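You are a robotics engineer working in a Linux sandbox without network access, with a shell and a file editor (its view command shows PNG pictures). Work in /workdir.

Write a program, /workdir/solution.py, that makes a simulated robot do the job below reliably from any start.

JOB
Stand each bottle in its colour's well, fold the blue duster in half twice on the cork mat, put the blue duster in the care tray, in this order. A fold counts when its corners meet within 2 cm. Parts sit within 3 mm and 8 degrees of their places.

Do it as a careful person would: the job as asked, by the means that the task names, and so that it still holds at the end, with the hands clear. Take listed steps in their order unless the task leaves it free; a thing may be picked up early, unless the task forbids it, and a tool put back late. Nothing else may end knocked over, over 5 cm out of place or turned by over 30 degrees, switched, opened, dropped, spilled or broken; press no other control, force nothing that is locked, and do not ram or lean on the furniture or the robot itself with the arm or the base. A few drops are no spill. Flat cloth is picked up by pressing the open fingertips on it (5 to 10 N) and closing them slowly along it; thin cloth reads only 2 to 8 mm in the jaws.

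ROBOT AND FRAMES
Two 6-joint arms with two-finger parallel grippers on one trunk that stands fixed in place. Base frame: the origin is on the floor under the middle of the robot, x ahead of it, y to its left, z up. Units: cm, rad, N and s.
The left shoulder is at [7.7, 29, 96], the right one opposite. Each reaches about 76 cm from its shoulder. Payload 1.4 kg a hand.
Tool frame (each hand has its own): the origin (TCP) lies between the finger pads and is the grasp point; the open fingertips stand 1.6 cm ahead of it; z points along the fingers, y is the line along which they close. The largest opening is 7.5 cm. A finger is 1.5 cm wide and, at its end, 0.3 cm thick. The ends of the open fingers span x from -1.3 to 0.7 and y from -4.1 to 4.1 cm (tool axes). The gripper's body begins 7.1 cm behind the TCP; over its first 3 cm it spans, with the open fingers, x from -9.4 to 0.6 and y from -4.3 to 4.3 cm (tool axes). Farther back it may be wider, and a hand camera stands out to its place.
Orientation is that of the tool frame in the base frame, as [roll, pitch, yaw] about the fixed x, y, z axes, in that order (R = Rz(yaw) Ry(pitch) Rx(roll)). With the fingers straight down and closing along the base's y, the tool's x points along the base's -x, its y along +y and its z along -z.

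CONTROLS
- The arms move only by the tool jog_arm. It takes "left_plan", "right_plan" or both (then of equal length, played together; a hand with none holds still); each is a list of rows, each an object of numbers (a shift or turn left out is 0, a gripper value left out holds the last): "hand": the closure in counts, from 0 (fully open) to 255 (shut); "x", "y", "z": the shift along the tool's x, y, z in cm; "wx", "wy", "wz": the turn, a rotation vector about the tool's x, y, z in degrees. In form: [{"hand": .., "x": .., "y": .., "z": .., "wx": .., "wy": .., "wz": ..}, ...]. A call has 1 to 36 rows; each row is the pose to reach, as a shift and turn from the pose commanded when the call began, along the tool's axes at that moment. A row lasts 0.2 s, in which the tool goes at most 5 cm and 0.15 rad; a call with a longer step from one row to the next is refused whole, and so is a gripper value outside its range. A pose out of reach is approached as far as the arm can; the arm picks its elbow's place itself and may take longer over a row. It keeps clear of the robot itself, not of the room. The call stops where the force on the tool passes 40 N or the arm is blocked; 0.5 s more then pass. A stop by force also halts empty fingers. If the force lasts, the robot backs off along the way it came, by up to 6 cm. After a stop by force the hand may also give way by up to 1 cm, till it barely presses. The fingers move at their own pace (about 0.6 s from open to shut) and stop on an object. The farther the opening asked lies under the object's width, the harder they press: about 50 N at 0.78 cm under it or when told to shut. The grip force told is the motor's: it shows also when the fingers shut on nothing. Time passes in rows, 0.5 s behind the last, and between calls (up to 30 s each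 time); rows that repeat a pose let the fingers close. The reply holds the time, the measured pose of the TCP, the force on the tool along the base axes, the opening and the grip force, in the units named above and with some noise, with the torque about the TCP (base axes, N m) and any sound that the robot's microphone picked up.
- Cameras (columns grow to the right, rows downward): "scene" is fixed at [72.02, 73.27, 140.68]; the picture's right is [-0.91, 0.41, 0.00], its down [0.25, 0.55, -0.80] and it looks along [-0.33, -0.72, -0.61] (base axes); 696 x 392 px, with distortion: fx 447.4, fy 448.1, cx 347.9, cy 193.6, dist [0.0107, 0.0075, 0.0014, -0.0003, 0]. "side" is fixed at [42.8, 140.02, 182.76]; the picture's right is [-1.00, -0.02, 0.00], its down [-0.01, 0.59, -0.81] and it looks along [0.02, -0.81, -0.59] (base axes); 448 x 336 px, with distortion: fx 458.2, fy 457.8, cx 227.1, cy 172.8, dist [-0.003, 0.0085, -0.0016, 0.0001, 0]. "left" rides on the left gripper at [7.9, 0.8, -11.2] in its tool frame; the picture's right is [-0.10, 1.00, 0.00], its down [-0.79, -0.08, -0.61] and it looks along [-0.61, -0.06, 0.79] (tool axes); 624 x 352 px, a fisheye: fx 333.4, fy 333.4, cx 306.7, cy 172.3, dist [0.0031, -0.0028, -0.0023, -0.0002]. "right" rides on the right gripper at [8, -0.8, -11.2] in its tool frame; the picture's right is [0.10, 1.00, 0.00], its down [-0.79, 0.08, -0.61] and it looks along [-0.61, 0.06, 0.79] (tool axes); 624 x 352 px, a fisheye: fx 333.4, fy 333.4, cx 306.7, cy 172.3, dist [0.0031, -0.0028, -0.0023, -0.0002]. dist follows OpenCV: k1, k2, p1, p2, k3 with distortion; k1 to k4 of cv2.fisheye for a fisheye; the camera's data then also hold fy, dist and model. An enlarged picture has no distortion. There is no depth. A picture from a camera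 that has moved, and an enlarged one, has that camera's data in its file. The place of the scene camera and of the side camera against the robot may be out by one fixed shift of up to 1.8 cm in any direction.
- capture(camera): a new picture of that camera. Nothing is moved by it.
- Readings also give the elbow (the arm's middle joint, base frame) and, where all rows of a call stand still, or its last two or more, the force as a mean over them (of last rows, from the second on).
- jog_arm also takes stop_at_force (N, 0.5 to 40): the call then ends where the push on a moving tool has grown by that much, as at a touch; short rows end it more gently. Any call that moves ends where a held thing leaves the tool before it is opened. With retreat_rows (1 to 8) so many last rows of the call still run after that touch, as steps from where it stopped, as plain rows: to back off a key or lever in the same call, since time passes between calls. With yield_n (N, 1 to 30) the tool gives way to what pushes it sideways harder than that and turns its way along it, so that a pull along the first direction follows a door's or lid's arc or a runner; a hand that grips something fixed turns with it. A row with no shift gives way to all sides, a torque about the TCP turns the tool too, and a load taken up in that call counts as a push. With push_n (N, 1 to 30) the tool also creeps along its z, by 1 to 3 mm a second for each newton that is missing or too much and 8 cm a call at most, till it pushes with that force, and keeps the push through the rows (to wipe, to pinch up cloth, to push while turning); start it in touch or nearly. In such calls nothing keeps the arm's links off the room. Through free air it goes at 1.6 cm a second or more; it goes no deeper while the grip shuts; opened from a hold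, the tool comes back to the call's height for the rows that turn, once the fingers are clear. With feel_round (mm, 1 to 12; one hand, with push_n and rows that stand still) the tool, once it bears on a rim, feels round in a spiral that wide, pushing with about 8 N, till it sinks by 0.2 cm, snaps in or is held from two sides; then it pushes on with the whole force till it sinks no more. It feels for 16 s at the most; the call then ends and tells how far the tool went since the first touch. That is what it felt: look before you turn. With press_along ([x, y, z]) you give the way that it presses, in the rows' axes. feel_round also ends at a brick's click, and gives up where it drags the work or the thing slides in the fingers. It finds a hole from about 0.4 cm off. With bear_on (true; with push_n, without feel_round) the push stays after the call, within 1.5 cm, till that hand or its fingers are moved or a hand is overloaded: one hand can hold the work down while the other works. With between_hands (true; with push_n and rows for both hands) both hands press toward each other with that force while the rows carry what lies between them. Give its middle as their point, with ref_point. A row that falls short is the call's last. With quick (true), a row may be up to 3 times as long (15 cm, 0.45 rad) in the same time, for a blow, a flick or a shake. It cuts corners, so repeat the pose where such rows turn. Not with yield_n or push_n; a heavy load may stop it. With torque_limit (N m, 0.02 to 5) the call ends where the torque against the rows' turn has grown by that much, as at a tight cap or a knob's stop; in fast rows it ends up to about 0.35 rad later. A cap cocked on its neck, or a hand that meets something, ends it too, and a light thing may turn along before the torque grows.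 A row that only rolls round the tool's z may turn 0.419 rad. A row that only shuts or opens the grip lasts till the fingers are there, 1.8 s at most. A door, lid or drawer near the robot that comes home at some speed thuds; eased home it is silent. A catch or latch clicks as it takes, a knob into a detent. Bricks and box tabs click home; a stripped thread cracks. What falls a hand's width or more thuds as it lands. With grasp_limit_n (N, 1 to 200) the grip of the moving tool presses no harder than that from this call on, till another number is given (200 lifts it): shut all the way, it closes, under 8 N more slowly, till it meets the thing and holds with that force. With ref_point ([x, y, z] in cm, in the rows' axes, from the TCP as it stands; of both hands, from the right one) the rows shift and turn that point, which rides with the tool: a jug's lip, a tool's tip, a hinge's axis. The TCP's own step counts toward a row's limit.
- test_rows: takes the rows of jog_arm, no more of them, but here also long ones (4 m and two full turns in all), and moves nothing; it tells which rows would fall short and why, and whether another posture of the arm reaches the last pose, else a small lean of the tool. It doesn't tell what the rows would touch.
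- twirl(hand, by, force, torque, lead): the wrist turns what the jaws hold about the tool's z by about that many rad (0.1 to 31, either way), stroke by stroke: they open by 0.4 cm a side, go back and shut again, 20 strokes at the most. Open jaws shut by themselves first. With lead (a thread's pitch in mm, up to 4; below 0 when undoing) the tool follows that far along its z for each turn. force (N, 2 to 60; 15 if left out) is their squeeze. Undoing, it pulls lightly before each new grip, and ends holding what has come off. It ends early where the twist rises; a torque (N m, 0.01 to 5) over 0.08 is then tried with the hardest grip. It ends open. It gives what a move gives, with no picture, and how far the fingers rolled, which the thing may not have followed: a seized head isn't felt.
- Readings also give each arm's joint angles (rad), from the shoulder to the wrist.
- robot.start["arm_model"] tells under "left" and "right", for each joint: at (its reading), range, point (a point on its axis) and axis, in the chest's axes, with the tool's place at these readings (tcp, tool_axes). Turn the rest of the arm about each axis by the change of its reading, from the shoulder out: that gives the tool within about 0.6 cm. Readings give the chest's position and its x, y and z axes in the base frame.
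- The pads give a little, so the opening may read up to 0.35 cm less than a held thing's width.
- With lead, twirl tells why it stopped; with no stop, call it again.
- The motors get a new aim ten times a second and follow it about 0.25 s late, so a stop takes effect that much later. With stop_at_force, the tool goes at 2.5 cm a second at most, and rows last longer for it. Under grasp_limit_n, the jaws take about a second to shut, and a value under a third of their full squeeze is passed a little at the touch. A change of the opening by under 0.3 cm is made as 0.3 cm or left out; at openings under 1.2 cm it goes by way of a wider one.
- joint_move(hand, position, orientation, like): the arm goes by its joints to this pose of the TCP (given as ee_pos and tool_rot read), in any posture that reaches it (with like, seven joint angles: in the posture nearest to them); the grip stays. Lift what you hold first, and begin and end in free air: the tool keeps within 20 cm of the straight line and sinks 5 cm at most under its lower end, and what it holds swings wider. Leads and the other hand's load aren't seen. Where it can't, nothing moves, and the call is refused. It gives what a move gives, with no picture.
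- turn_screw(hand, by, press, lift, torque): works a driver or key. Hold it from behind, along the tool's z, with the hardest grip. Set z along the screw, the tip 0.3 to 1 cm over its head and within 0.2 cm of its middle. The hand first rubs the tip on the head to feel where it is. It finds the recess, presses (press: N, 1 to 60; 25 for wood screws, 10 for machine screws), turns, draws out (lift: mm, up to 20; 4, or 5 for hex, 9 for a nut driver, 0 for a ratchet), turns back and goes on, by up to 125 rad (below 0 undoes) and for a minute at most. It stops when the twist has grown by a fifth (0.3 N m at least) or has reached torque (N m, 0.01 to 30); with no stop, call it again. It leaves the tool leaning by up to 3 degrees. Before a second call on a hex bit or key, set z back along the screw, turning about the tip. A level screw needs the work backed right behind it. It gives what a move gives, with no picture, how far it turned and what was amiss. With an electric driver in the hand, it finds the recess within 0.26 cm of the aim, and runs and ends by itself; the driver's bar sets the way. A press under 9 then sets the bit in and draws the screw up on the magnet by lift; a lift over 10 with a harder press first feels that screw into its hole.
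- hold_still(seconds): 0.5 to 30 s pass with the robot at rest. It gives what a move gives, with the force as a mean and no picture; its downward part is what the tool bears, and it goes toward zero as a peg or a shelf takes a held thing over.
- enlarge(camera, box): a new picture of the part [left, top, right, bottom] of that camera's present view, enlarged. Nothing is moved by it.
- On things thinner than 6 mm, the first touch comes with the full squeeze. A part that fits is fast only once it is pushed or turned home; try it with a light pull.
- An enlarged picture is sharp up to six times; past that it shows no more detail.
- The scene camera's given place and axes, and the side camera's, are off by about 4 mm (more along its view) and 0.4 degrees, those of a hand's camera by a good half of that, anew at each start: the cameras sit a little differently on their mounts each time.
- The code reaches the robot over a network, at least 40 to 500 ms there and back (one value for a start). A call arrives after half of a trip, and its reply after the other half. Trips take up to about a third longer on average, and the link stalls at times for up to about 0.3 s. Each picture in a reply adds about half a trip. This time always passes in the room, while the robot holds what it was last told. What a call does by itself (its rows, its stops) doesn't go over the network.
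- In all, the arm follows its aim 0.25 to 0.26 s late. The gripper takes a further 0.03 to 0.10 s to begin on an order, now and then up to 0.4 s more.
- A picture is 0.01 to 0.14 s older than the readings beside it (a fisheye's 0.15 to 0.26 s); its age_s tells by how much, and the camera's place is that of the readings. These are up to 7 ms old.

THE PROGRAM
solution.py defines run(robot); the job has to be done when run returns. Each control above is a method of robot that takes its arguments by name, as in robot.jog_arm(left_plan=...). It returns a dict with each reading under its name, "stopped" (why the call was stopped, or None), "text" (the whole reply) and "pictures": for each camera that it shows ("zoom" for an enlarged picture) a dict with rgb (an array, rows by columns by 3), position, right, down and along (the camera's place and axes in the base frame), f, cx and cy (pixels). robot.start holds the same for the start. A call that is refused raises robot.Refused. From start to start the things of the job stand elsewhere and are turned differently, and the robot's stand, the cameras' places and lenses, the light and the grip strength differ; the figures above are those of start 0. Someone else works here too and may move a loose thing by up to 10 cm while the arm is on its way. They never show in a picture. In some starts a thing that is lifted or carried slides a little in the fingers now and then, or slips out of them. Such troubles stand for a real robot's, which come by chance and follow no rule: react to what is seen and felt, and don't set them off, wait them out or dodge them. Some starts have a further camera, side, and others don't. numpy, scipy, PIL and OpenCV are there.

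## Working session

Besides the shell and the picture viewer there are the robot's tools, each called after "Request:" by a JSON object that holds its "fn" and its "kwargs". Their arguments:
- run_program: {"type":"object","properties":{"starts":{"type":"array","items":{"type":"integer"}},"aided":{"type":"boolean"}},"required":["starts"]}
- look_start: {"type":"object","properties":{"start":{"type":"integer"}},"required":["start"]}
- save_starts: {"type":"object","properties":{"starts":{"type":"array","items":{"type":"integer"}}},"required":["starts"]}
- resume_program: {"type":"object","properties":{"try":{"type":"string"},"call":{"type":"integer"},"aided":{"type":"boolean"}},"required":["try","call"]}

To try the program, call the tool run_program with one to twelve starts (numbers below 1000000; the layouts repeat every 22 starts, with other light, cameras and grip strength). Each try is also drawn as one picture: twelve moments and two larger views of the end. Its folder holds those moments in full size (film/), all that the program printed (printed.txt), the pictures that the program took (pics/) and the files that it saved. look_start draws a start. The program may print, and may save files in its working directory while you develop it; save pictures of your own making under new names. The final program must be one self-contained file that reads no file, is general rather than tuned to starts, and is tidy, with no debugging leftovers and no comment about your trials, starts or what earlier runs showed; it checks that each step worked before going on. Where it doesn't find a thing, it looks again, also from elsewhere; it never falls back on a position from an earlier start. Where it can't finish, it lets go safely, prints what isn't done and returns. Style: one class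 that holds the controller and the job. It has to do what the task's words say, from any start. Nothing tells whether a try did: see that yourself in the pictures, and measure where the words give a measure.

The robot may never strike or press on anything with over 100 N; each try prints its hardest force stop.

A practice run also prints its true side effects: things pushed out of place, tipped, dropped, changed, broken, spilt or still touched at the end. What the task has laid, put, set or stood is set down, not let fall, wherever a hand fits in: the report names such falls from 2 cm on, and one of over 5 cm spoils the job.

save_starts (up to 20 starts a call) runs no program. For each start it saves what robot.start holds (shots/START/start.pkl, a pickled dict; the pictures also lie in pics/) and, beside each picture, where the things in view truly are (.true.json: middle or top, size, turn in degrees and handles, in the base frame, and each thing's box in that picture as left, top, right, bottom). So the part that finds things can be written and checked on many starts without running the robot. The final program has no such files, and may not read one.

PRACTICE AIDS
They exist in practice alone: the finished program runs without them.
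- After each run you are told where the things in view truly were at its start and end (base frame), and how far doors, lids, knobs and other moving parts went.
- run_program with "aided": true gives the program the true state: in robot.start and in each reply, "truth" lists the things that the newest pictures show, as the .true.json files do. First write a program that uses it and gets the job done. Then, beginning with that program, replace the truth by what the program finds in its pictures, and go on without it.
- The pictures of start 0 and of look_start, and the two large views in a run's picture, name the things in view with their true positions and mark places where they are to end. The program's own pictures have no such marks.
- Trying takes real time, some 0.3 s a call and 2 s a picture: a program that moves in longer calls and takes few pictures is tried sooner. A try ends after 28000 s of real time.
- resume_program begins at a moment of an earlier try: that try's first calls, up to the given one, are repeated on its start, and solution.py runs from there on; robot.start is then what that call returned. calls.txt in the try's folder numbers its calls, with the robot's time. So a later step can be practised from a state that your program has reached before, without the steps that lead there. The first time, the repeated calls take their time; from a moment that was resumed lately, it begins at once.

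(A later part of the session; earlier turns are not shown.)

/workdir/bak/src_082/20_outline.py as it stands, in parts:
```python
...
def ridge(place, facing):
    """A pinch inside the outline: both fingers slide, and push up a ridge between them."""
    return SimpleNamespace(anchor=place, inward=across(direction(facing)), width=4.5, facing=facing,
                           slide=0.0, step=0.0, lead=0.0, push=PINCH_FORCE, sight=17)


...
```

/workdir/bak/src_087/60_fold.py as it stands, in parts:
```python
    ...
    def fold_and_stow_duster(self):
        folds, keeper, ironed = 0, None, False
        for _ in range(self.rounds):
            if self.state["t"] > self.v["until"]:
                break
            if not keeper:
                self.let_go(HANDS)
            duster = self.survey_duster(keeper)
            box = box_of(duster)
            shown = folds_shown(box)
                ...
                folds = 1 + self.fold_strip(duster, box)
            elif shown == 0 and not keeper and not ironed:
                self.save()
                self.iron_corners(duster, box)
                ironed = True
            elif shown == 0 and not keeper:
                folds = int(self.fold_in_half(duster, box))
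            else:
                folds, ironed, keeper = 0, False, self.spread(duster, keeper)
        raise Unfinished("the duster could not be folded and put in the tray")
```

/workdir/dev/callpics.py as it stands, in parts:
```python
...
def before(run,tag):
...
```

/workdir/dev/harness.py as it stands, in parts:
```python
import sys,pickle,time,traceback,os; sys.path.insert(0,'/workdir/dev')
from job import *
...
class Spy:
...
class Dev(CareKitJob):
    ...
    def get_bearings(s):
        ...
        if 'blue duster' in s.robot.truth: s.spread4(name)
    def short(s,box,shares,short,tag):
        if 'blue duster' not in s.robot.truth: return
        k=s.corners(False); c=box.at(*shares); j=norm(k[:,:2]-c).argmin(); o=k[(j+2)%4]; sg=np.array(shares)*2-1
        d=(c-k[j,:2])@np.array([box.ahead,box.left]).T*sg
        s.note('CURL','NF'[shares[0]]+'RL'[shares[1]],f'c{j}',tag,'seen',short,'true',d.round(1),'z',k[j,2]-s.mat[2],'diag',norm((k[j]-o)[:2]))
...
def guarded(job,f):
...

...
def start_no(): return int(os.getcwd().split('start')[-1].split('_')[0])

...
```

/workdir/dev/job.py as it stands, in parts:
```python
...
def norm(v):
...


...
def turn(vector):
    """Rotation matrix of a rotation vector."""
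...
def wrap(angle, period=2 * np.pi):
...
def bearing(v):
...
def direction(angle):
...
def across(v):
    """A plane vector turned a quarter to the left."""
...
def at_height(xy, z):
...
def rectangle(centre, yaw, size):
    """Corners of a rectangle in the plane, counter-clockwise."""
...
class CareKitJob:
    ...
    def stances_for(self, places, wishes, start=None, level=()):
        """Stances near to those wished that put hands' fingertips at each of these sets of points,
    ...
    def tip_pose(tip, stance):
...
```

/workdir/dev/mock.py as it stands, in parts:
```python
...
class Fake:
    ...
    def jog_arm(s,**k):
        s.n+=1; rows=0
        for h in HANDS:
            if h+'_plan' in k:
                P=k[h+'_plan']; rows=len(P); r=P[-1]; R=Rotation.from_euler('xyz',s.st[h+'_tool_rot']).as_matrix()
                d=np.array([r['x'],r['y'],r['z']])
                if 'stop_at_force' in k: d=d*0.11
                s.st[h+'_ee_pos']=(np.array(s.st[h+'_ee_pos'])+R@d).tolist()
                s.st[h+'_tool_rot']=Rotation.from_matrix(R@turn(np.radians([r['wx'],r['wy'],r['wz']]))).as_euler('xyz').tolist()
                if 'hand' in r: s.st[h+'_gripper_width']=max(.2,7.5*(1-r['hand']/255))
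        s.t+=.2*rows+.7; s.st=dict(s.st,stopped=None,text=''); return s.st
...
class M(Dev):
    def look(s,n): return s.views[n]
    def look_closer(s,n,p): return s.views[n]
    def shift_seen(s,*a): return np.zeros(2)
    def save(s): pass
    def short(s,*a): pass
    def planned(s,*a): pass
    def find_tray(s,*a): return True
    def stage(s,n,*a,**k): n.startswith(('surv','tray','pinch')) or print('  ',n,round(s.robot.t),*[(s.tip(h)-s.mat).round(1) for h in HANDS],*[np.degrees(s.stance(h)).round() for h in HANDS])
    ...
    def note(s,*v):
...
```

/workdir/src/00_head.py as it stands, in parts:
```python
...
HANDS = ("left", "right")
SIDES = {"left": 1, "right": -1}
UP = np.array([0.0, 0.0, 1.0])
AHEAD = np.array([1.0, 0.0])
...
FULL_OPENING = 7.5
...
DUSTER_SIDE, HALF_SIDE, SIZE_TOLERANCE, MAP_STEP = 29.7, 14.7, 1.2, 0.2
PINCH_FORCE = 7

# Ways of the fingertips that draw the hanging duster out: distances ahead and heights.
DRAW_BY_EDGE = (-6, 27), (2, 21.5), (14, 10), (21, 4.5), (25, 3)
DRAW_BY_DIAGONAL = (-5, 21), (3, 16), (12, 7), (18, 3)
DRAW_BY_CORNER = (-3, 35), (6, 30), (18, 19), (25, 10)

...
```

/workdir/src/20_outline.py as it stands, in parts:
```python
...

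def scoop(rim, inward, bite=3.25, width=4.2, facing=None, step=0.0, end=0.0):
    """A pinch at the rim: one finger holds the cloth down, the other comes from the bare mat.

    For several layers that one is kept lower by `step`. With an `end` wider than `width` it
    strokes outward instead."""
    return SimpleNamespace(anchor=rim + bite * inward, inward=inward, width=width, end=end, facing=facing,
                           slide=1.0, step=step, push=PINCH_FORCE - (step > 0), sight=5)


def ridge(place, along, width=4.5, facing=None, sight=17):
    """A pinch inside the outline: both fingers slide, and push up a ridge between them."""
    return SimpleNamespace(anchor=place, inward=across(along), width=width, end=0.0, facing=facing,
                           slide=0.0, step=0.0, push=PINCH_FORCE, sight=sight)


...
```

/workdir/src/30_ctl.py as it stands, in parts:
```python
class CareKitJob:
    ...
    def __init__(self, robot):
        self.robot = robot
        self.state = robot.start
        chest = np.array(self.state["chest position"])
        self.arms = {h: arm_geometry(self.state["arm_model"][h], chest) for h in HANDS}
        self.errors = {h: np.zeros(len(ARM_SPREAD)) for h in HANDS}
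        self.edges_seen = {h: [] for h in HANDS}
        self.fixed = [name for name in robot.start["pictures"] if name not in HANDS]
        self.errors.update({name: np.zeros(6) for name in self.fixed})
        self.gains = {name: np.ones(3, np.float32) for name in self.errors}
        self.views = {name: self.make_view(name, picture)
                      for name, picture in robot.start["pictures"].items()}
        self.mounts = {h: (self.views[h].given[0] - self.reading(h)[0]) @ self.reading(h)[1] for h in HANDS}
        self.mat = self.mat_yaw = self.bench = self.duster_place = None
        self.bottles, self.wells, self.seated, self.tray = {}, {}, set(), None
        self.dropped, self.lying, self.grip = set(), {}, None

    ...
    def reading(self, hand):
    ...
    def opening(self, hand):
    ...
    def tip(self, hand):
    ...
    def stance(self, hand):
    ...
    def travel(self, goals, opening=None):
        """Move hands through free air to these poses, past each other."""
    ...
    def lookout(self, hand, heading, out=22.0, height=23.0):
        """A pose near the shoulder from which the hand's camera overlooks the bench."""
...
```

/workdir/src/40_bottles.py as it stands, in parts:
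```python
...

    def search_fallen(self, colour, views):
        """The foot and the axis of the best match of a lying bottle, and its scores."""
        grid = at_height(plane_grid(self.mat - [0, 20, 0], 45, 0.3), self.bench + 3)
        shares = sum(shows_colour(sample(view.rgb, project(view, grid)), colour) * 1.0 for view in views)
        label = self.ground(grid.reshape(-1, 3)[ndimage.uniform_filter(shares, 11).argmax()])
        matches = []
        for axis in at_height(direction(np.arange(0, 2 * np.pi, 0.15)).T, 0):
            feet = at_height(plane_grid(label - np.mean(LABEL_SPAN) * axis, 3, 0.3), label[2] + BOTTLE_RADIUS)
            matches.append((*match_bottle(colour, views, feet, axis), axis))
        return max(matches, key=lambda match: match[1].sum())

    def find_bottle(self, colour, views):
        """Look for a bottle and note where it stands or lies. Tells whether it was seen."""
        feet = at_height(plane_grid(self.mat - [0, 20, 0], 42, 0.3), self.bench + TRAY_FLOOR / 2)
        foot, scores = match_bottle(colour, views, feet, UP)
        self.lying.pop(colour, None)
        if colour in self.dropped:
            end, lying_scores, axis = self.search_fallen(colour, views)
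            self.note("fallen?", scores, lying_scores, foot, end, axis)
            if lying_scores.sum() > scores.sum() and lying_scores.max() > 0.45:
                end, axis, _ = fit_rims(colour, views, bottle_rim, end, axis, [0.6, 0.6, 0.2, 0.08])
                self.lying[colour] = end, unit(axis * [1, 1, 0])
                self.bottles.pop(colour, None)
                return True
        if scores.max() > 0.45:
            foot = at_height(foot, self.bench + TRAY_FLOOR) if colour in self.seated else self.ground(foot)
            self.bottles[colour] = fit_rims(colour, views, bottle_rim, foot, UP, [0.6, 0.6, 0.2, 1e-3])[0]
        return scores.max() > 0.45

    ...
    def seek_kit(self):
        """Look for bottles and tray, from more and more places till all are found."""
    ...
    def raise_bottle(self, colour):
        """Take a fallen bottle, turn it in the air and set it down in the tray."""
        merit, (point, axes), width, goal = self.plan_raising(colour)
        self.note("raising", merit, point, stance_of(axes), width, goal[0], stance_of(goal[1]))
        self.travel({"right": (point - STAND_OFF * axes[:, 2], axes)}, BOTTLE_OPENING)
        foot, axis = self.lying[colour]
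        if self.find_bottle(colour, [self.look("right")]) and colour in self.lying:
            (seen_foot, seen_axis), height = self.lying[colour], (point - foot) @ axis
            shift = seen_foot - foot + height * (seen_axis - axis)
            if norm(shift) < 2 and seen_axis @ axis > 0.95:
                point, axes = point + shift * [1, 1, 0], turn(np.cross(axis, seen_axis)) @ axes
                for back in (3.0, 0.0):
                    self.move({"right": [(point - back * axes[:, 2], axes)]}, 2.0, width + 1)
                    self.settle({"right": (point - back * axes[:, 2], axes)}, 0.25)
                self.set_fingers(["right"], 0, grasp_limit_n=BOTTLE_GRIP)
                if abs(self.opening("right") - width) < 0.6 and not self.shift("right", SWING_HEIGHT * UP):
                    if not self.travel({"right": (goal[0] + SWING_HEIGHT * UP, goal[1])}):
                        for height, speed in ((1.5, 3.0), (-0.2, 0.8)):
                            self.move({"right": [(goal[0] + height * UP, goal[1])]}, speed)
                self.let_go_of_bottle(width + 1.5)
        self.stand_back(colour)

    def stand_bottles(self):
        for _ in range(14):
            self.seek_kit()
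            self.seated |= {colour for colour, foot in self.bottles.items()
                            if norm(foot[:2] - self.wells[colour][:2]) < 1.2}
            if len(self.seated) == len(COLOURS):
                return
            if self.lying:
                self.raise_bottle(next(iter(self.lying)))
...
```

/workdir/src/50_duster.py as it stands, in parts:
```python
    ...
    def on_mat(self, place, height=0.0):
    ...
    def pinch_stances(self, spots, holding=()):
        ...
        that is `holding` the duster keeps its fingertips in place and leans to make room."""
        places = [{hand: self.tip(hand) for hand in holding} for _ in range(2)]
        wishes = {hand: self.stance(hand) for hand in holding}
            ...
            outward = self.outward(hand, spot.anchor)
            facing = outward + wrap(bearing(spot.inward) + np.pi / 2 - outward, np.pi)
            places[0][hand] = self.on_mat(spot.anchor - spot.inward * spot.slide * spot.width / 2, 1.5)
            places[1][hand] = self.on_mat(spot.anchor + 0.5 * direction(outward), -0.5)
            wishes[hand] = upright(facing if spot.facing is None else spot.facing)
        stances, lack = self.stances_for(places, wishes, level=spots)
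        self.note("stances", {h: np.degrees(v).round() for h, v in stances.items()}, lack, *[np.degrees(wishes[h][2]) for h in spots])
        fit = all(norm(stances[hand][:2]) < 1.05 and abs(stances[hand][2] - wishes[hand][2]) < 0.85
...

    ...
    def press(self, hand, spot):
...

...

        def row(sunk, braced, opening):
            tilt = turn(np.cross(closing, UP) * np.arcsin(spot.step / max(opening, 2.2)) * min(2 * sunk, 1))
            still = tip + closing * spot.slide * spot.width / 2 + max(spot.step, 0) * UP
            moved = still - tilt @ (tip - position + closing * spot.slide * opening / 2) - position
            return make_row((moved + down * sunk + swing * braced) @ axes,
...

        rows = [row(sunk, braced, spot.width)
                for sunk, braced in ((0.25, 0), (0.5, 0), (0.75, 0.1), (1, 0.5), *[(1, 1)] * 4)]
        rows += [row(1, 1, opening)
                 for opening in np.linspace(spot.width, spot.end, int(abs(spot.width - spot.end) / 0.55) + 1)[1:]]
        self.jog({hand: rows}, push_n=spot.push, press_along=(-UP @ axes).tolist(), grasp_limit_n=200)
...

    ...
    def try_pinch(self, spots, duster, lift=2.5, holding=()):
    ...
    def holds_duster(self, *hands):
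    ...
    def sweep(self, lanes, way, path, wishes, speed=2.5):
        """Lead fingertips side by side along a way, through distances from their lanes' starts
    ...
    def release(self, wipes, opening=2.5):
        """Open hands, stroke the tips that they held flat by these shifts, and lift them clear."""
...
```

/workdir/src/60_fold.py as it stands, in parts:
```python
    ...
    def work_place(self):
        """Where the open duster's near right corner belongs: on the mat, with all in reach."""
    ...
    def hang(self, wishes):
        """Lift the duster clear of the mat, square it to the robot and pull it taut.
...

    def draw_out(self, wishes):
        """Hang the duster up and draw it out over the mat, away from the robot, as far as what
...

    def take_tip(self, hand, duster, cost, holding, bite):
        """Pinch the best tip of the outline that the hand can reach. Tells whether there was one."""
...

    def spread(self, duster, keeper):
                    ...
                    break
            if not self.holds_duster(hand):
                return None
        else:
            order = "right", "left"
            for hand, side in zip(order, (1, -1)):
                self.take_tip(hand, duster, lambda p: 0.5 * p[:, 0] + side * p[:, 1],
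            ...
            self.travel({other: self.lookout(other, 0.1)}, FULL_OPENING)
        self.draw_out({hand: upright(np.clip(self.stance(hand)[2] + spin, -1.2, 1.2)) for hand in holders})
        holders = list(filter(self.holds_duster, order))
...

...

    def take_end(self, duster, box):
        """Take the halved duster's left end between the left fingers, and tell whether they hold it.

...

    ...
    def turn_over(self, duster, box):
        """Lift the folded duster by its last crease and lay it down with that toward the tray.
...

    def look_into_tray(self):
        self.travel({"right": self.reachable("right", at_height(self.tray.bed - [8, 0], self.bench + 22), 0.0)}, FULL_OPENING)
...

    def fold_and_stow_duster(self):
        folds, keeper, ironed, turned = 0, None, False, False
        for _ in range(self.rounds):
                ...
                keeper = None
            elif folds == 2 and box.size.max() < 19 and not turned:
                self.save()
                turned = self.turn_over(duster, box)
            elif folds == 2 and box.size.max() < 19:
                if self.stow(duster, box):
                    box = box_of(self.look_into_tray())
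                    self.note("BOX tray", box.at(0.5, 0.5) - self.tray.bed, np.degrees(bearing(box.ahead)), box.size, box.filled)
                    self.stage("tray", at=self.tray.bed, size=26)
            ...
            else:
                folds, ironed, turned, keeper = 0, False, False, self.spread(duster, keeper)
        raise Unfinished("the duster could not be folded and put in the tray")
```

```bash
cd /workdir; mkdir -p bak/src_088; cp src/*.py bak/src_088/; python3 - <<'E'
import re
def sub(fn,a,b,n=1):
    s=open(fn).read(); assert s.count(a)>=1,(fn,a); open(fn,'w').write(s.replace(a,b) if n==0 else s.replace(a,b,n))
B='src/40_bottles.py'
sub(B,'''    def search_fallen(self, colour, views):
        """The foot and the axis of the best match of a lying bottle, and its scores."""''','''    def search_fallen(self, colour, views, expected=None):
        """The foot and the axis of the best match of a lying bottle, and its scores. With an
        `expected` axis, only those near to it are tried."""''')
sub(B,'''        for axis in at_height(direction(np.arange(0, 2 * np.pi, 0.15)).T, 0):
''','''        angles = np.arange(0, 2 * np.pi, 0.15) if expected is None else bearing(expected) + np.linspace(-0.6, 0.6, 13)
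        for axis in at_height(direction(angles).T, 0):
''')
sub(B,'def find_bottle(self, colour, views):','def find_bottle(self, colour, views, expected=None):')
sub(B,'self.search_fallen(colour, views)','self.search_fallen(colour, views, expected)')
sub(B,'self.find_bottle(colour, [self.look("right")]) and colour in self.lying','self.find_bottle(colour, [self.look("right")], axis) and colour in self.lying')
sub(B,'for _ in range(14):','for _ in range(24):')
O='src/20_outline.py'
sub(O,'''def scoop(rim, inward, bite=3.25, width=4.2, facing=None, step=0.0, end=0.0):
    """A pinch at the rim: one finger holds the cloth down, the other comes from the bare mat.

    For several layers that one is kept lower by `step`. With an `end` wider than `width` it
    strokes outward instead."""
    return SimpleNamespace(anchor=rim + bite * inward, inward=inward, width=width, end=end, facing=facing,
                           slide=1.0, step=step, push=PINCH_FORCE - (step > 0), sight=5)''','''def scoop(rim, inward, bite, width, facing=None, step=0.0, end=0.0, lead=0.0, sight=5):
    """A pinch at the rim: one finger holds the cloth down, the other comes from the bare mat.

    For several layers that one is kept lower by `step`, and the first may push the top layer back
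    by `lead` before. With an `end` wider than `width` the second strokes outward instead."""
    return SimpleNamespace(anchor=rim + bite * inward, inward=inward, width=width, end=end, facing=facing,
                           slide=1.0, step=step, lead=lead, push=PINCH_FORCE - (step > 0), sight=sight)''')
sub(O,'slide=0.0, step=0.0, push','slide=0.0, step=0.0, lead=0.0, push')
D='src/50_duster.py'
sub(D,'''        def row(sunk, braced, opening):
            tilt = turn(np.cross(closing, UP) * np.arcsin(spot.step / max(opening, 2.2)) * min(2 * sunk, 1))
            still = tip + closing * spot.slide * spot.width / 2 + max(spot.step, 0) * UP
''','''        def row(sunk, braced, opening, step, led):
            tilt = turn(np.cross(closing, UP) * np.arcsin(step / max(opening, 2.2)) * min(2 * sunk, 1))
            still = tip + closing * (spot.slide * spot.width / 2 + led) + max(step, 0) * UP
''')
sub(D,'''        rows = [row(sunk, braced, spot.width)
                for sunk, braced in ((0.25, 0), (0.5, 0), (0.75, 0.1), (1, 0.5), *[(1, 1)] * 4)]
        rows += [row(1, 1, opening)
''','''        step = -0.4 if spot.lead else spot.step
        rows = [row(sunk, braced, spot.width, step, 0)
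                for sunk, braced in ((0.25, 0), (0.5, 0), (0.75, 0.1), (1, 0.5), *[(1, 1)] * 4)]
        if spot.lead:
            rows += [row(1, 1, spot.width, step, spot.lead * part) for part in (0.25, 0.5, 0.75, 1, 1, 1)]
            rows += [row(1, 1, spot.width, part, spot.lead) for part in (0, *[spot.step] * 3)]
        rows += [row(1, 1, opening, spot.step, spot.lead)
''')
H='src/00_head.py'
sub(H,'''DRAW_BY_CORNER =''','''DRAW_BACK = (31.5, 33), (31.5, 28.5), (24.5, 21.5), (13.5, 10.5), (6, 4.5), (1.5, 2.6)
DRAW_BY_CORNER =''')
sub(H,'PINCH_FORCE = 7\n','PINCH_FORCE = 7\nTWO_LAYERS = 0.27\n')
F='src/60_fold.py'
s=open(F).read()
a=s.index('    def draw_out'); b=s.index('    def take_tip')
s=s[:a]+'''    def draw_out(self, wishes, by_corners):
        """Hang the duster up and draw it out over the mat, as far as what hangs under the hands
        is long: away from the robot, so that its free corners come to lie near.

        If it is held `by_corners` and these are a side apart, lay it down toward the robot and
        let go of it."""
        span = self.hang(wishes) - 0.7
        if idle := [hand for hand in HANDS if not self.holds_duster(hand)]:
            self.travel({hand: self.lookout(hand, 0.1) for hand in idle}, FULL_OPENING)
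        right = self.work_place() + [0, 9 if idle else np.clip((DUSTER_SIDE - span) / 2, -2, 5)]
        lanes = {"left": right + [0, 6 if idle else max(span, 18)], "right": right}
        lanes = {hand: lanes[hand] for hand in HANDS if hand not in idle}
        self.duster_place = self.work_place() + DUSTER_SIDE / 2
        if by_corners and 23 < span < DUSTER_SIDE:
            self.sweep(lanes, AHEAD, DRAW_BACK[:2], wishes, 3.5)
            self.sweep(lanes, AHEAD, DRAW_BACK[2:], {hand: wish + [self.v["lean0"], 0, 0] for hand, wish in wishes.items()}, 3.5)
            self.stage("laid0", at=self.duster_place, size=32)
            self.release({hand: self.v["wipe0"] * np.array([-1, side]) for hand, side in SIDES.items()}, 3.0)
        else:
            path = DRAW_BY_CORNER if idle else DRAW_BY_DIAGONAL if span > DUSTER_SIDE else DRAW_BY_EDGE
            self.sweep(lanes, AHEAD, path, wishes, 3.5)

'''+s[b:]
s=s.replace('''            if not self.holds_duster(hand):
                return None
        else:''','''            if not self.holds_duster(hand):
                return None
            by_corners, self.holds_corner = self.holds_corner, True
        else:
            by_corners = self.holds_corner = duster.area > 0.8 * DUSTER_SIDE ** 2''')
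s=s.replace("-1.2, 1.2)) for hand in holders})","-1.2, 1.2)) for hand in holders},\n                      by_corners)")
a=s.index('    def take_end'); b=s.index('    def look_into_tray')
s=s[:a]+'''    def pinch_layers(self, hand, spots, duster, holding=()):
        """Pinch at one spot after the other till the jaws read more than one layer."""
        for spot in spots:
            if self.holds_duster(hand):
                self.release({hand: np.zeros(2)}, 2.5)
            if self.try_pinch({hand: spot}, duster, 1.0, holding) and self.opening(hand) > TWO_LAYERS:
                return True
            self.stage("thin", at=spot.anchor, size=14)
        return False

    def fold_strip(self, duster, box):
        """Fold the halved duster in the same way, and lay it down toward the tray. Tells whether
        it came to that."""
        v = self.v
        crease, rim = (box.at(share, 0.5) + v["bias2"] * box.left for share in (0, 1))
        if not self.try_pinch({"right": scoop(crease, box.ahead, 1.5, 3.6, step=0.2, sight=17)}, duster, 1.0):
            return False
        spots = [scoop(rim, -box.ahead, bite, bite + lead + 1.0, step=step, lead=lead, sight=17) for bite, lead, step, _ in v["rims"]]
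        for spot, rim_values in zip(spots, v["rims"]):
            spot.push = rim_values[3]
        if not self.pinch_layers("left", spots, duster, ["right"]):
            return False
        self.stage("pinched2", at=duster.middle, size=26)
        span = norm(self.tip("left") - self.tip("right")) + v["taut"]
        near = self.work_place() + [2.5, 0]
        lanes, way = {"left": near + [span, 0], "right": near}, across(AHEAD)
        wishes = {hand: self.stance(hand) - [0, 0, bearing(box.ahead)] for hand in HANDS}
        self.sweep(lanes, way, [(15, 9), (15.5, 17.5)], wishes, 3)
        self.stage("hung2", at=near + [6, 15], size=30)
        self.sweep(lanes, way, [(14, 14), (9.5, 8), (4.5, 4), (v["end2"], 2.3)], wishes, 3)
        self.stage("laid2", at=near + [6, 8], size=22)
        held = self.holds_duster(*HANDS)
        self.release(dict.fromkeys(HANDS, -1.0 * way), 2.5)
        self.duster_place = near + [HALF_SIDE / 2 - 1.5, HALF_SIDE / 2 + 1]
        return held

    def stow(self, duster, box):
        """Take the folded duster by its last crease and draw it over the rim into the tray.

        Tells whether it came to that."""
        rim = box.at(self.v["part3"], 0)
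        spots = [scoop(rim, box.left, bite, bite + 2.1, bearing(box.ahead), step=0.3) for bite in self.v["bites3"]]
        self.pinch_layers("right", spots, duster)
        if not self.holds_duster("right"):
            return False
        self.stage("pinched3", at=duster.middle, size=22)
        self.sweep({"right": self.tip("right")[:2]}, -box.left, [(3, 3), (9, 6)], {"right": self.stance("right")})
        self.find_tray([self.look(name) for name in self.fixed])
        ahead = direction(self.tray.yaw)
        way = -across(ahead)
        self.sweep({"right": self.tray.bed + (self.v["part3"] - 0.5) * HALF_SIDE * ahead}, way,
                   [(-12, 6), (-7.5, 5), (-4, 3.5), (self.v["end3"], 2.4)],
                   {"right": np.r_[-0.5 * way, self.tray.yaw]})
        held = self.holds_duster("right")
        self.duster_place = self.tray.bed
        self.stage("in3")
        self.release({"right": self.v["wipe3"] * way}, 3.0)
        return held

'''+s[b:]
s=s.replace('''            elif folds == 2 and box.size.max() < 19 and not turned:
                self.save()
                turned = self.turn_over(duster, box)
            elif folds == 2 and box.size.max() < 19:
''','''            elif folds == 2 and box.size.max() < 19:
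                self.save()
                self.peek("left", box.at(1, 1))
''').replace("folds, keeper, ironed, turned = 0, None, False, False","folds, keeper, ironed = 0, None, False").replace("folds, ironed, turned, keeper = 0, False, False,","folds, ironed, keeper = 0, False,")
open(F,'w').write(s)
sub('src/30_ctl.py','self.dropped, self.lying, self.grip = set(), {}, None','self.dropped, self.lying, self.grip, self.holds_corner = set(), {}, None, False')
sub('dev/harness.py','    def short(s,box','''    def peek(s,h,p):
        s.views[h].tool=s.reading(h); s.look_closer(h,at_height(rectangle(p-2,0,11),s.mat[2])); s.note('STAGE peek',s.robot.n)
    def short(s,box''')
sub('dev/mock.py',"    def save(s): pass","    def save(s): pass\n    def peek(s,*a): pass")
sub('dev/mock.py',"max(.2,7.5*","max(.3,7.5*")
s=open('dev/mock.py').read()
s=re.sub(r"    y0=max.*\n","    j.holds_corner=False; j.script=[((0,0),(26.4,29.4)),((0,0),(29.4,29.4)),((2,0),(14.6,29.4)),((1,1),(14.7,14.7)),(tb-7.5,(14.7,14.7))]\n",s)
open('dev/mock.py','w').write(s)
E
cat > dev/b.py <<'E'
import sys; sys.path.insert(0,'/workdir/dev')
from harness import *
BASE=dict(bite0=2.6,bite=2.2,short=.9,stop=-1.,lean0=.6,wipe0=1.5,bias2=0.,taut=0.,end2=1.5,
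  rims=[(1.5,1.6,.25,6),(2.8,0,.3,6),(2.,1.5,.3,6)],part3=.55,bites3=[1.5,2.2,1.5],end3=6.,wipe3=1.5,until=300)
ORDER=[132,133,134,135,136,137,138,139,140,141,142,153]
def variant(st):
    v=dict(BASE); i=ORDER.index(st)
    v.update([dict(),dict(rims=[(2.2,0,.3,16),(2.6,0,.3,16),(2.,1.5,.3,6)]),dict(rims=[(1.0,2.0,.25,6),(3.,0,.4,6),(2.,1.5,.3,6)]),dict(rims=[(2.4,0,.2,6),(2.6,0,.3,6),(2.,1.5,.3,6)])][i%4])
    v.update(lean0=[.6,.6,.3][i%3])
    return v
def run(robot):
    j=Dev(Spy(robot)); st=start_no(); j.rounds=18; j.v=variant(st); j.note('VARIANT',{k:x for k,x in j.v.items() if x!=BASE[k]})
    def f():
        j.get_bearings()
        j.seek_kit()
        j.fold_and_stow_duster()
    guarded(j,f)
E
sh dev/build.sh; cd dev; python3 mock.py "[(58,22.5),(58,7.5),(43,22.5),(48,7.5)]" "dict()" 2>&1 | cut -c1-200
```

```text
MAT (58, 22.5)
       stances {right: [  0.   0. 135.]} 0.00 135.00
       stances {right: [ -0.  -0. 135.], left: [ 0.  0. 45.]} 0.00 44.77
   laid0 42 [-18.1   8.6   2.6] [-18.1 -18.4   2.6] [34. -0. 45.] [34. -0. 69.]
       stances {left: [  0.   0. -90.], right: [ 3. 32. 86.]} 0.01 -90.00 90.00
   hung1 68 [-2.6  7.7 17.5] [ -2.6 -17.5  17.5] [ 11.  -0. -90.] [29. 14. 93.]
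       stances {right: [ 1. 29. 88.]} 0.01 90.00
       stances {right: [ 12.  40. 100.], left: [  0.  -4. -87.]} 0.03 -90.00
     tight: margin 0.15 gap -0.0 ['try_pinch', 'pinch', 'pinch', 'travel']
   hung2 109 [-7.1 -4.3 17.5] [-17.1  -4.3  17.5] [ -2. -17. -97.] [ 28.  46. 101.]
   laid2 112 [ -7.1 -18.3   2.3] [-17.1 -18.3   2.3] [ -5. -18. -96.] [ 24.  43. 105.]
     tight: margin 0.18 gap 1.5 ['dry', 'fold_and_stow_duster', 'survey_duster', 'travel']
       stances {right: [16.  0.  0.]} 0.00 0.00
   in3 137 [-28.5  -3.4  27.4] [ -7.7 -49.5   2.4] [  9.  -4. -25.] [-1. 29.  2.]
sim 142 cpu 4.7
MAT (58, 7.5)
       stances {right: [  0.   0. -45.]} 0.00 -45.00
       stances {right: [ -0.  -0. -45.], left: [ 0.  0. 45.]} 0.00 44.77
   laid0 40 [-18.1   8.5   2.6] [-18.1 -18.3   2.6] [34. -0. 45.] [ 34.   0. -45.]
       stances {left: [ -0.  -0. -90.], right: [ 0.  4. 90.]} 0.00 -90.00 90.00
   hung1 66 [-2.6  7.7 17.5] [ -2.6 -17.5  17.5] [ 15.  -0. -80.] [16.  3. 84.]
       stances {right: [ 0.  0. 90.]} 0.00 90.00
       stances {right: [ 25.   7. 102.], left: [  3. -29. -84.]} 0.02 -90.00
     tight: margin 0.15 gap 0.5 ['try_pinch', 'pinch', 'pinch', 'travel']
   hung2 106 [-7.1 -4.3 17.5] [-17.1  -4.3  17.5] [ -4. -42. -83.] [ 34.  10. 107.]
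   laid2 109 [ -7.1 -18.3   2.3] [-17.1 -18.3   2.3] [  3. -41. -72.] [ 29.   3. 114.]
       stances {right: [0. 0. 0.]} 0.00 0.00
   in3 134 [-25.8   4.4  27.4] [ -7.7 -49.5   2.4] [  8.  -6. -35.] [ 5. 26.  3.]
sim 139 cpu 5.1
MAT (43, 22.5)
       stances {right: [  0.   0. 135.]} 0.00 135.00
       stances {right: [ -0.  -0. 135.], left: [ 0.  0. 45.]} 0.00 44.77
   laid0 42 [-7.5  8.6  2.6] [ -7.5 -18.4   2.6] [34. -0. 45.] [34. -0. 69.]
       stances {left: [  0.   0. -90.], right: [ 0. 20. 89.]} 0.01 -90.00 90.00
   hung1 67 [ 8.   7.7 17.5] [  8.  -17.5  17.5] [ 11.  -0. -90.] [24. 11. 92.]
       stances {right: [ 0. 22. 89.]} 0.01 90.00
       stances {right: [16. 21. 92.], left: [ -0.  -7. -90.]} 0.03 -90.00
     tight: margin 0.20 gap -1.1 ['try_pinch', 'pinch', 'pinch', 'travel']
   hung2 107 [ 3.6 -4.3 17.5] [-6.5 -4.3 17.5] [ -5. -16. -98.] [27. 36. 98.]
   laid2 110 [  3.6 -18.3   2.3] [ -6.5 -18.3   2.3] [-10. -11. -92.] [24. 23. 93.]
     tight: margin 0.17 gap 1.5 ['dry', 'fold_and_stow_duster', 'survey_duster', 'travel']
       stances {right: [ 6.  0. -0.]} 0.00 0.00
   in3 134 [-17.4  -2.7  27.4] [ -7.7 -49.5   2.4] [  9.  -5. -27.] [-1. 29.  2.]
sim 140 cpu 4.7
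MAT (48, 7.5)
       stances {right: [  0.   0. -45.]} 0.00 -45.00
       stances {right: [ -0.  -0. -45.], left: [ 0.  0. 45.]} 0.00 44.77
   laid0 40 [-12.5   8.6   2.6] [-12.5 -18.4   2.6] [34. -0. 45.] [ 34.   0. -45.]
       stances {left: [  0.  -0. -90.], right: [ 0.  0. 90.]} 0.00 -90.00 90.00
   hung1 66 [ 3.   7.7 17.5] [  3.  -17.5  17.5] [ 11.  -0. -90.] [11. -0. 90.]
       stances {right: [ 0.  0. 90.]} 0.00 90.00
       stances {right: [20.  3. 96.], left: [  0. -21. -89.]} 0.04 -90.00
     tight: margin 0.22 gap -0.5 ['try_pinch', 'pinch', 'pinch', 'travel']
   hung2 106 [-1.5 -4.3 17.5] [-11.5  -4.3  17.5] [ -9. -32. -90.] [23. 15. 96.]
   laid2 110 [ -1.5 -18.3   2.3] [-11.5 -18.3   2.3] [ -9. -39. -93.] [25.  6. 95.]
     tight: margin 0.18 gap 0.9 ['dry', 'fold_and_stow_duster', 'survey_duster', 'travel']
       stances {right: [0. 0. 0.]} 0.00 0.00
   in3 134 [-19.5   4.4  27.4] [ -7.7 -49.5   2.4] [  8.  -6. -39.] [-1. 29.  2.]
sim 140 cpu 4.6
```

```bash
cd /workdir; python3 - <<'E'
def sub(fn,a,b,n=1):
    s=open(fn).read(); assert s.count(a)>=1,(fn,a); open(fn,'w').write(s.replace(a,b) if n==0 else s.replace(a,b,n))
D='src/50_duster.py'
sub(D,'''for hand in holding} for _ in range(2)]''','''for hand in holding} for _ in range(2 + bool(holding))]''')
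sub(D,'''            facing = outward + wrap(bearing(spot.inward) + np.pi / 2 - outward, np.pi)
''','''            facing = 0.6 * outward + wrap(bearing(spot.inward) + np.pi / 2 - 0.6 * outward, np.pi)
''')
sub(D,'''            places[1][hand] = self.on_mat(spot.anchor + 0.5 * direction(outward), -0.5)
''','''            places[1][hand] = self.on_mat(spot.anchor + 0.5 * direction(outward), -0.5)
            for place in places[2:]:
                place[hand] = places[0][hand] + 4 * UP
''')
F='src/60_fold.py'
sub(F,'''        if not self.try_pinch({"right": scoop(crease,''','''        aside = {"left": self.on_mat(rim + 13 * box.left, 9)}
        stance = self.stances_for([aside], {"left": np.r_[-0.3 * box.left, bearing(-box.left)]})[0]["left"]
        self.travel({"left": self.tip_pose(aside["left"], stance)}, 4.0)
        if not self.try_pinch({"right": scoop(crease,''')
E
sh dev/build.sh; cd dev; python3 mock.py "[(58,22.5),(58,7.5),(43,22.5),(48,7.5),(53,17.5),(43,12.5)]" "dict()" 2>&1 | cut -c1-200 | grep -v "hung1\|in3"
```

```text
MAT (58, 22.5)
       stances {right: [  0.   0. -45.]} 0.00 -45.00
       stances {right: [ -0.  -0. -45.], left: [ 0.  0. 45.]} 0.00 44.77
   laid0 41 [-18.1   8.5   2.6] [-18.1 -18.3   2.6] [34. -0. 45.] [ 34.  -0. -45.]
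       stances {left: [  0.   0. -90.], right: [ 3. 32. 86.]} 0.01 -90.00 90.00
       stances {right: [ 1. 29. 88.]} 0.01 90.00
       stances {right: [ 15.  36. 101.], left: [  1.  -8. -86.]} 0.04 -90.00
   hung2 108 [-7.1 -4.3 17.5] [-17.1  -4.3  17.5] [ -3. -20. -98.] [ 28.  42. 101.]
   laid2 112 [ -7.1 -18.3   2.3] [-17.1 -18.3   2.3] [ -7. -22. -93.] [ 24.  39. 103.]
     tight: margin 0.18 gap 1.6 ['dry', 'fold_and_stow_duster', 'survey_duster', 'travel']
       stances {right: [16.  0.  0.]} 0.00 0.00
sim 142 cpu 4.6
MAT (58, 7.5)
       stances {right: [  0.   0. -45.]} 0.00 -45.00
       stances {right: [ -0.  -0. -45.], left: [ 0.  0. 45.]} 0.00 44.77
   laid0 40 [-18.1   8.5   2.6] [-18.1 -18.3   2.6] [34. -0. 45.] [ 34.   0. -45.]
       stances {left: [ -0.  -0. -90.], right: [ 0.  4. 90.]} 0.00 -90.00 90.00
       stances {right: [ 0. 28. 89.]} 0.02 90.00
       stances {right: [17. 40. 88.], left: [  2. -34. -87.]} 0.03 -90.00
   hung2 108 [-7.1 -4.3 17.5] [-17.1  -4.3  17.5] [ -4. -41. -83.] [22. 43. 88.]
   laid2 111 [ -7.1 -18.3   2.3] [-17.1 -18.3   2.3] [ -1. -44. -81.] [23. 41. 89.]
       stances {right: [0. 0. 0.]} 0.00 0.00
sim 140 cpu 4.8
MAT (43, 22.5)
       stances {right: [  0.   0. -45.]} 0.00 -45.00
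       stances {right: [ -0.  -0. -45.], left: [ 0.  0. 45.]} 0.00 44.77
   laid0 41 [-7.5  8.6  2.6] [ -7.5 -18.4   2.6] [34. -0. 45.] [ 34.  -0. -45.]
       stances {left: [  0.   0. -90.], right: [ 0. 20. 89.]} 0.01 -90.00 90.00
       stances {right: [ 1. 29. 89.]} 0.03 90.00
       stances {right: [12. 35. 95.], left: [  0.  -2. -89.]} 0.01 -90.00
   hung2 108 [ 3.6 -4.3 17.5] [-6.5 -4.3 17.5] [ -6. -12. -98.] [24. 40. 99.]
   laid2 111 [  3.6 -18.3   2.3] [ -6.5 -18.3   2.3] [ -9. -11. -85.] [20. 42. 96.]
     tight: margin 0.17 gap 0.8 ['dry', 'fold_and_stow_duster', 'survey_duster', 'travel']
       stances {right: [ 6.  0. -0.]} 0.00 0.00
sim 142 cpu 4.6
MAT (48, 7.5)
       stances {right: [  0.   0. -45.]} 0.00 -45.00
       stances {right: [ -0.  -0. -45.], left: [ 0.  0. 45.]} 0.00 44.77
   laid0 40 [-12.5   8.6   2.6] [-12.5 -18.4   2.6] [34. -0. 45.] [ 34.   0. -45.]
       stances {left: [  0.  -0. -90.], right: [ 0.  0. 90.]} 0.00 -90.00 90.00
       stances {right: [ 0. 29. 89.]} 0.03 90.00
       stances {right: [ 12.  25. 100.], left: [  2. -16. -84.]} 0.07 -90.00
   hung2 107 [-1.5 -4.3 17.5] [-11.5  -4.3  17.5] [ -9. -32. -85.] [ 16.  27. 101.]
   laid2 110 [ -1.5 -18.3   2.3] [-11.5 -18.3   2.3] [ -8. -40. -80.] [ 16.  24. 103.]
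     tight: margin 0.18 gap 1.4 ['dry', 'fold_and_stow_duster', 'survey_duster', 'travel']
       stances {right: [0. 0. 0.]} 0.00 0.00
sim 140 cpu 4.6
MAT (53, 17.5)
       stances {right: [  0.   0. -45.]} 0.00 -45.00
       stances {right: [ -0.  -0. -45.], left: [ 0.  0. 45.]} 0.00 44.77
   laid0 40 [-17.5   8.6   2.6] [-17.5 -18.4   2.6] [34. -0. 45.] [ 34.   0. -45.]
       stances {left: [  0.   0. -90.], right: [ 0.  9. 90.]} 0.00 -90.00 90.00
       stances {right: [ 1. 29. 89.]} 0.03 90.00
       stances {right: [12. 35. 95.], left: [  0.  -3. -88.]} 0.01 -90.00
   hung2 107 [-6.4 -4.3 17.5] [-16.5  -4.3  17.5] [ -6. -15. -97.] [25. 37. 98.]
   laid2 110 [ -6.4 -18.3   2.3] [-16.5 -18.3   2.3] [ -9. -19. -91.] [19. 33. 99.]
     tight: margin 0.18 gap 0.9 ['dry', 'fold_and_stow_duster', 'survey_duster', 'travel']
       stances {right: [0. 0. 0.]} 0.00 0.00
sim 139 cpu 4.5
MAT (43, 12.5)
       stances {right: [  0.   0. -45.]} 0.00 -45.00
       stances {right: [ -0.  -0. -45.], left: [ 0.  0. 45.]} 0.00 44.77
   laid0 41 [-7.5  8.6  2.6] [ -7.5 -18.4   2.6] [34. -0. 45.] [ 34.   0. -45.]
       stances {left: [  0.  -0. -90.], right: [ 0.  0. 90.]} 0.00 -90.00 90.00
       stances {right: [ 1. 29. 89.]} 0.03 90.00
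       stances {right: [14. 30. 97.], left: [  0.  -7. -88.]} 0.02 -90.00
   hung2 108 [ 3.6 -4.3 17.5] [-6.5 -4.3 17.5] [  -2.  -14. -113.] [ 15.  32. 101.]
   laid2 112 [  3.6 -18.3   2.3] [ -6.5 -18.3   2.3] [  -1.  -15. -112.] [13. 39. 95.]
       stances {right: [0. 0. 0.]} 0.00 0.00
sim 141 cpu 4.6
```

```bash
cd /workdir && cat dev/b.py && cp dev/b.py solution.py && wc -l src/*.py dev/job.py
```

```text
import sys; sys.path.insert(0,'/workdir/dev')
from harness import *
BASE=dict(bite0=2.6,bite=2.2,short=.9,stop=-1.,lean0=.6,wipe0=1.5,bias2=0.,taut=0.,end2=1.5,
  rims=[(1.5,1.6,.25,6),(2.8,0,.3,6),(2.,1.5,.3,6)],part3=.55,bites3=[1.5,2.2,1.5],end3=6.,wipe3=1.5,until=300)
ORDER=[132,133,134,135,136,137,138,139,140,141,142,153]
def variant(st):
    v=dict(BASE); i=ORDER.index(st)
    v.update([dict(),dict(rims=[(2.2,0,.3,16),(2.6,0,.3,16),(2.,1.5,.3,6)]),dict(rims=[(1.0,2.0,.25,6),(3.,0,.4,6),(2.,1.5,.3,6)]),dict(rims=[(2.4,0,.2,6),(2.6,0,.3,6),(2.,1.5,.3,6)])][i%4])
    v.update(lean0=[.6,.6,.3][i%3])
    return v
def run(robot):
    j=Dev(Spy(robot)); st=start_no(); j.rounds=18; j.v=variant(st); j.note('VARIANT',{k:x for k,x in j.v.items() if x!=BASE[k]})
    def f():
        j.get_bearings()
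        j.seek_kit()
        j.fold_and_stow_duster()
    guarded(j,f)
    91 src/00_head.py
   383 src/10_geom.py
    78 src/20_outline.py
   403 src/30_ctl.py
   357 src/40_bottles.py
   193 src/50_duster.py
   224 src/60_fold.py
  1729 dev/job.py
  3458 total
```

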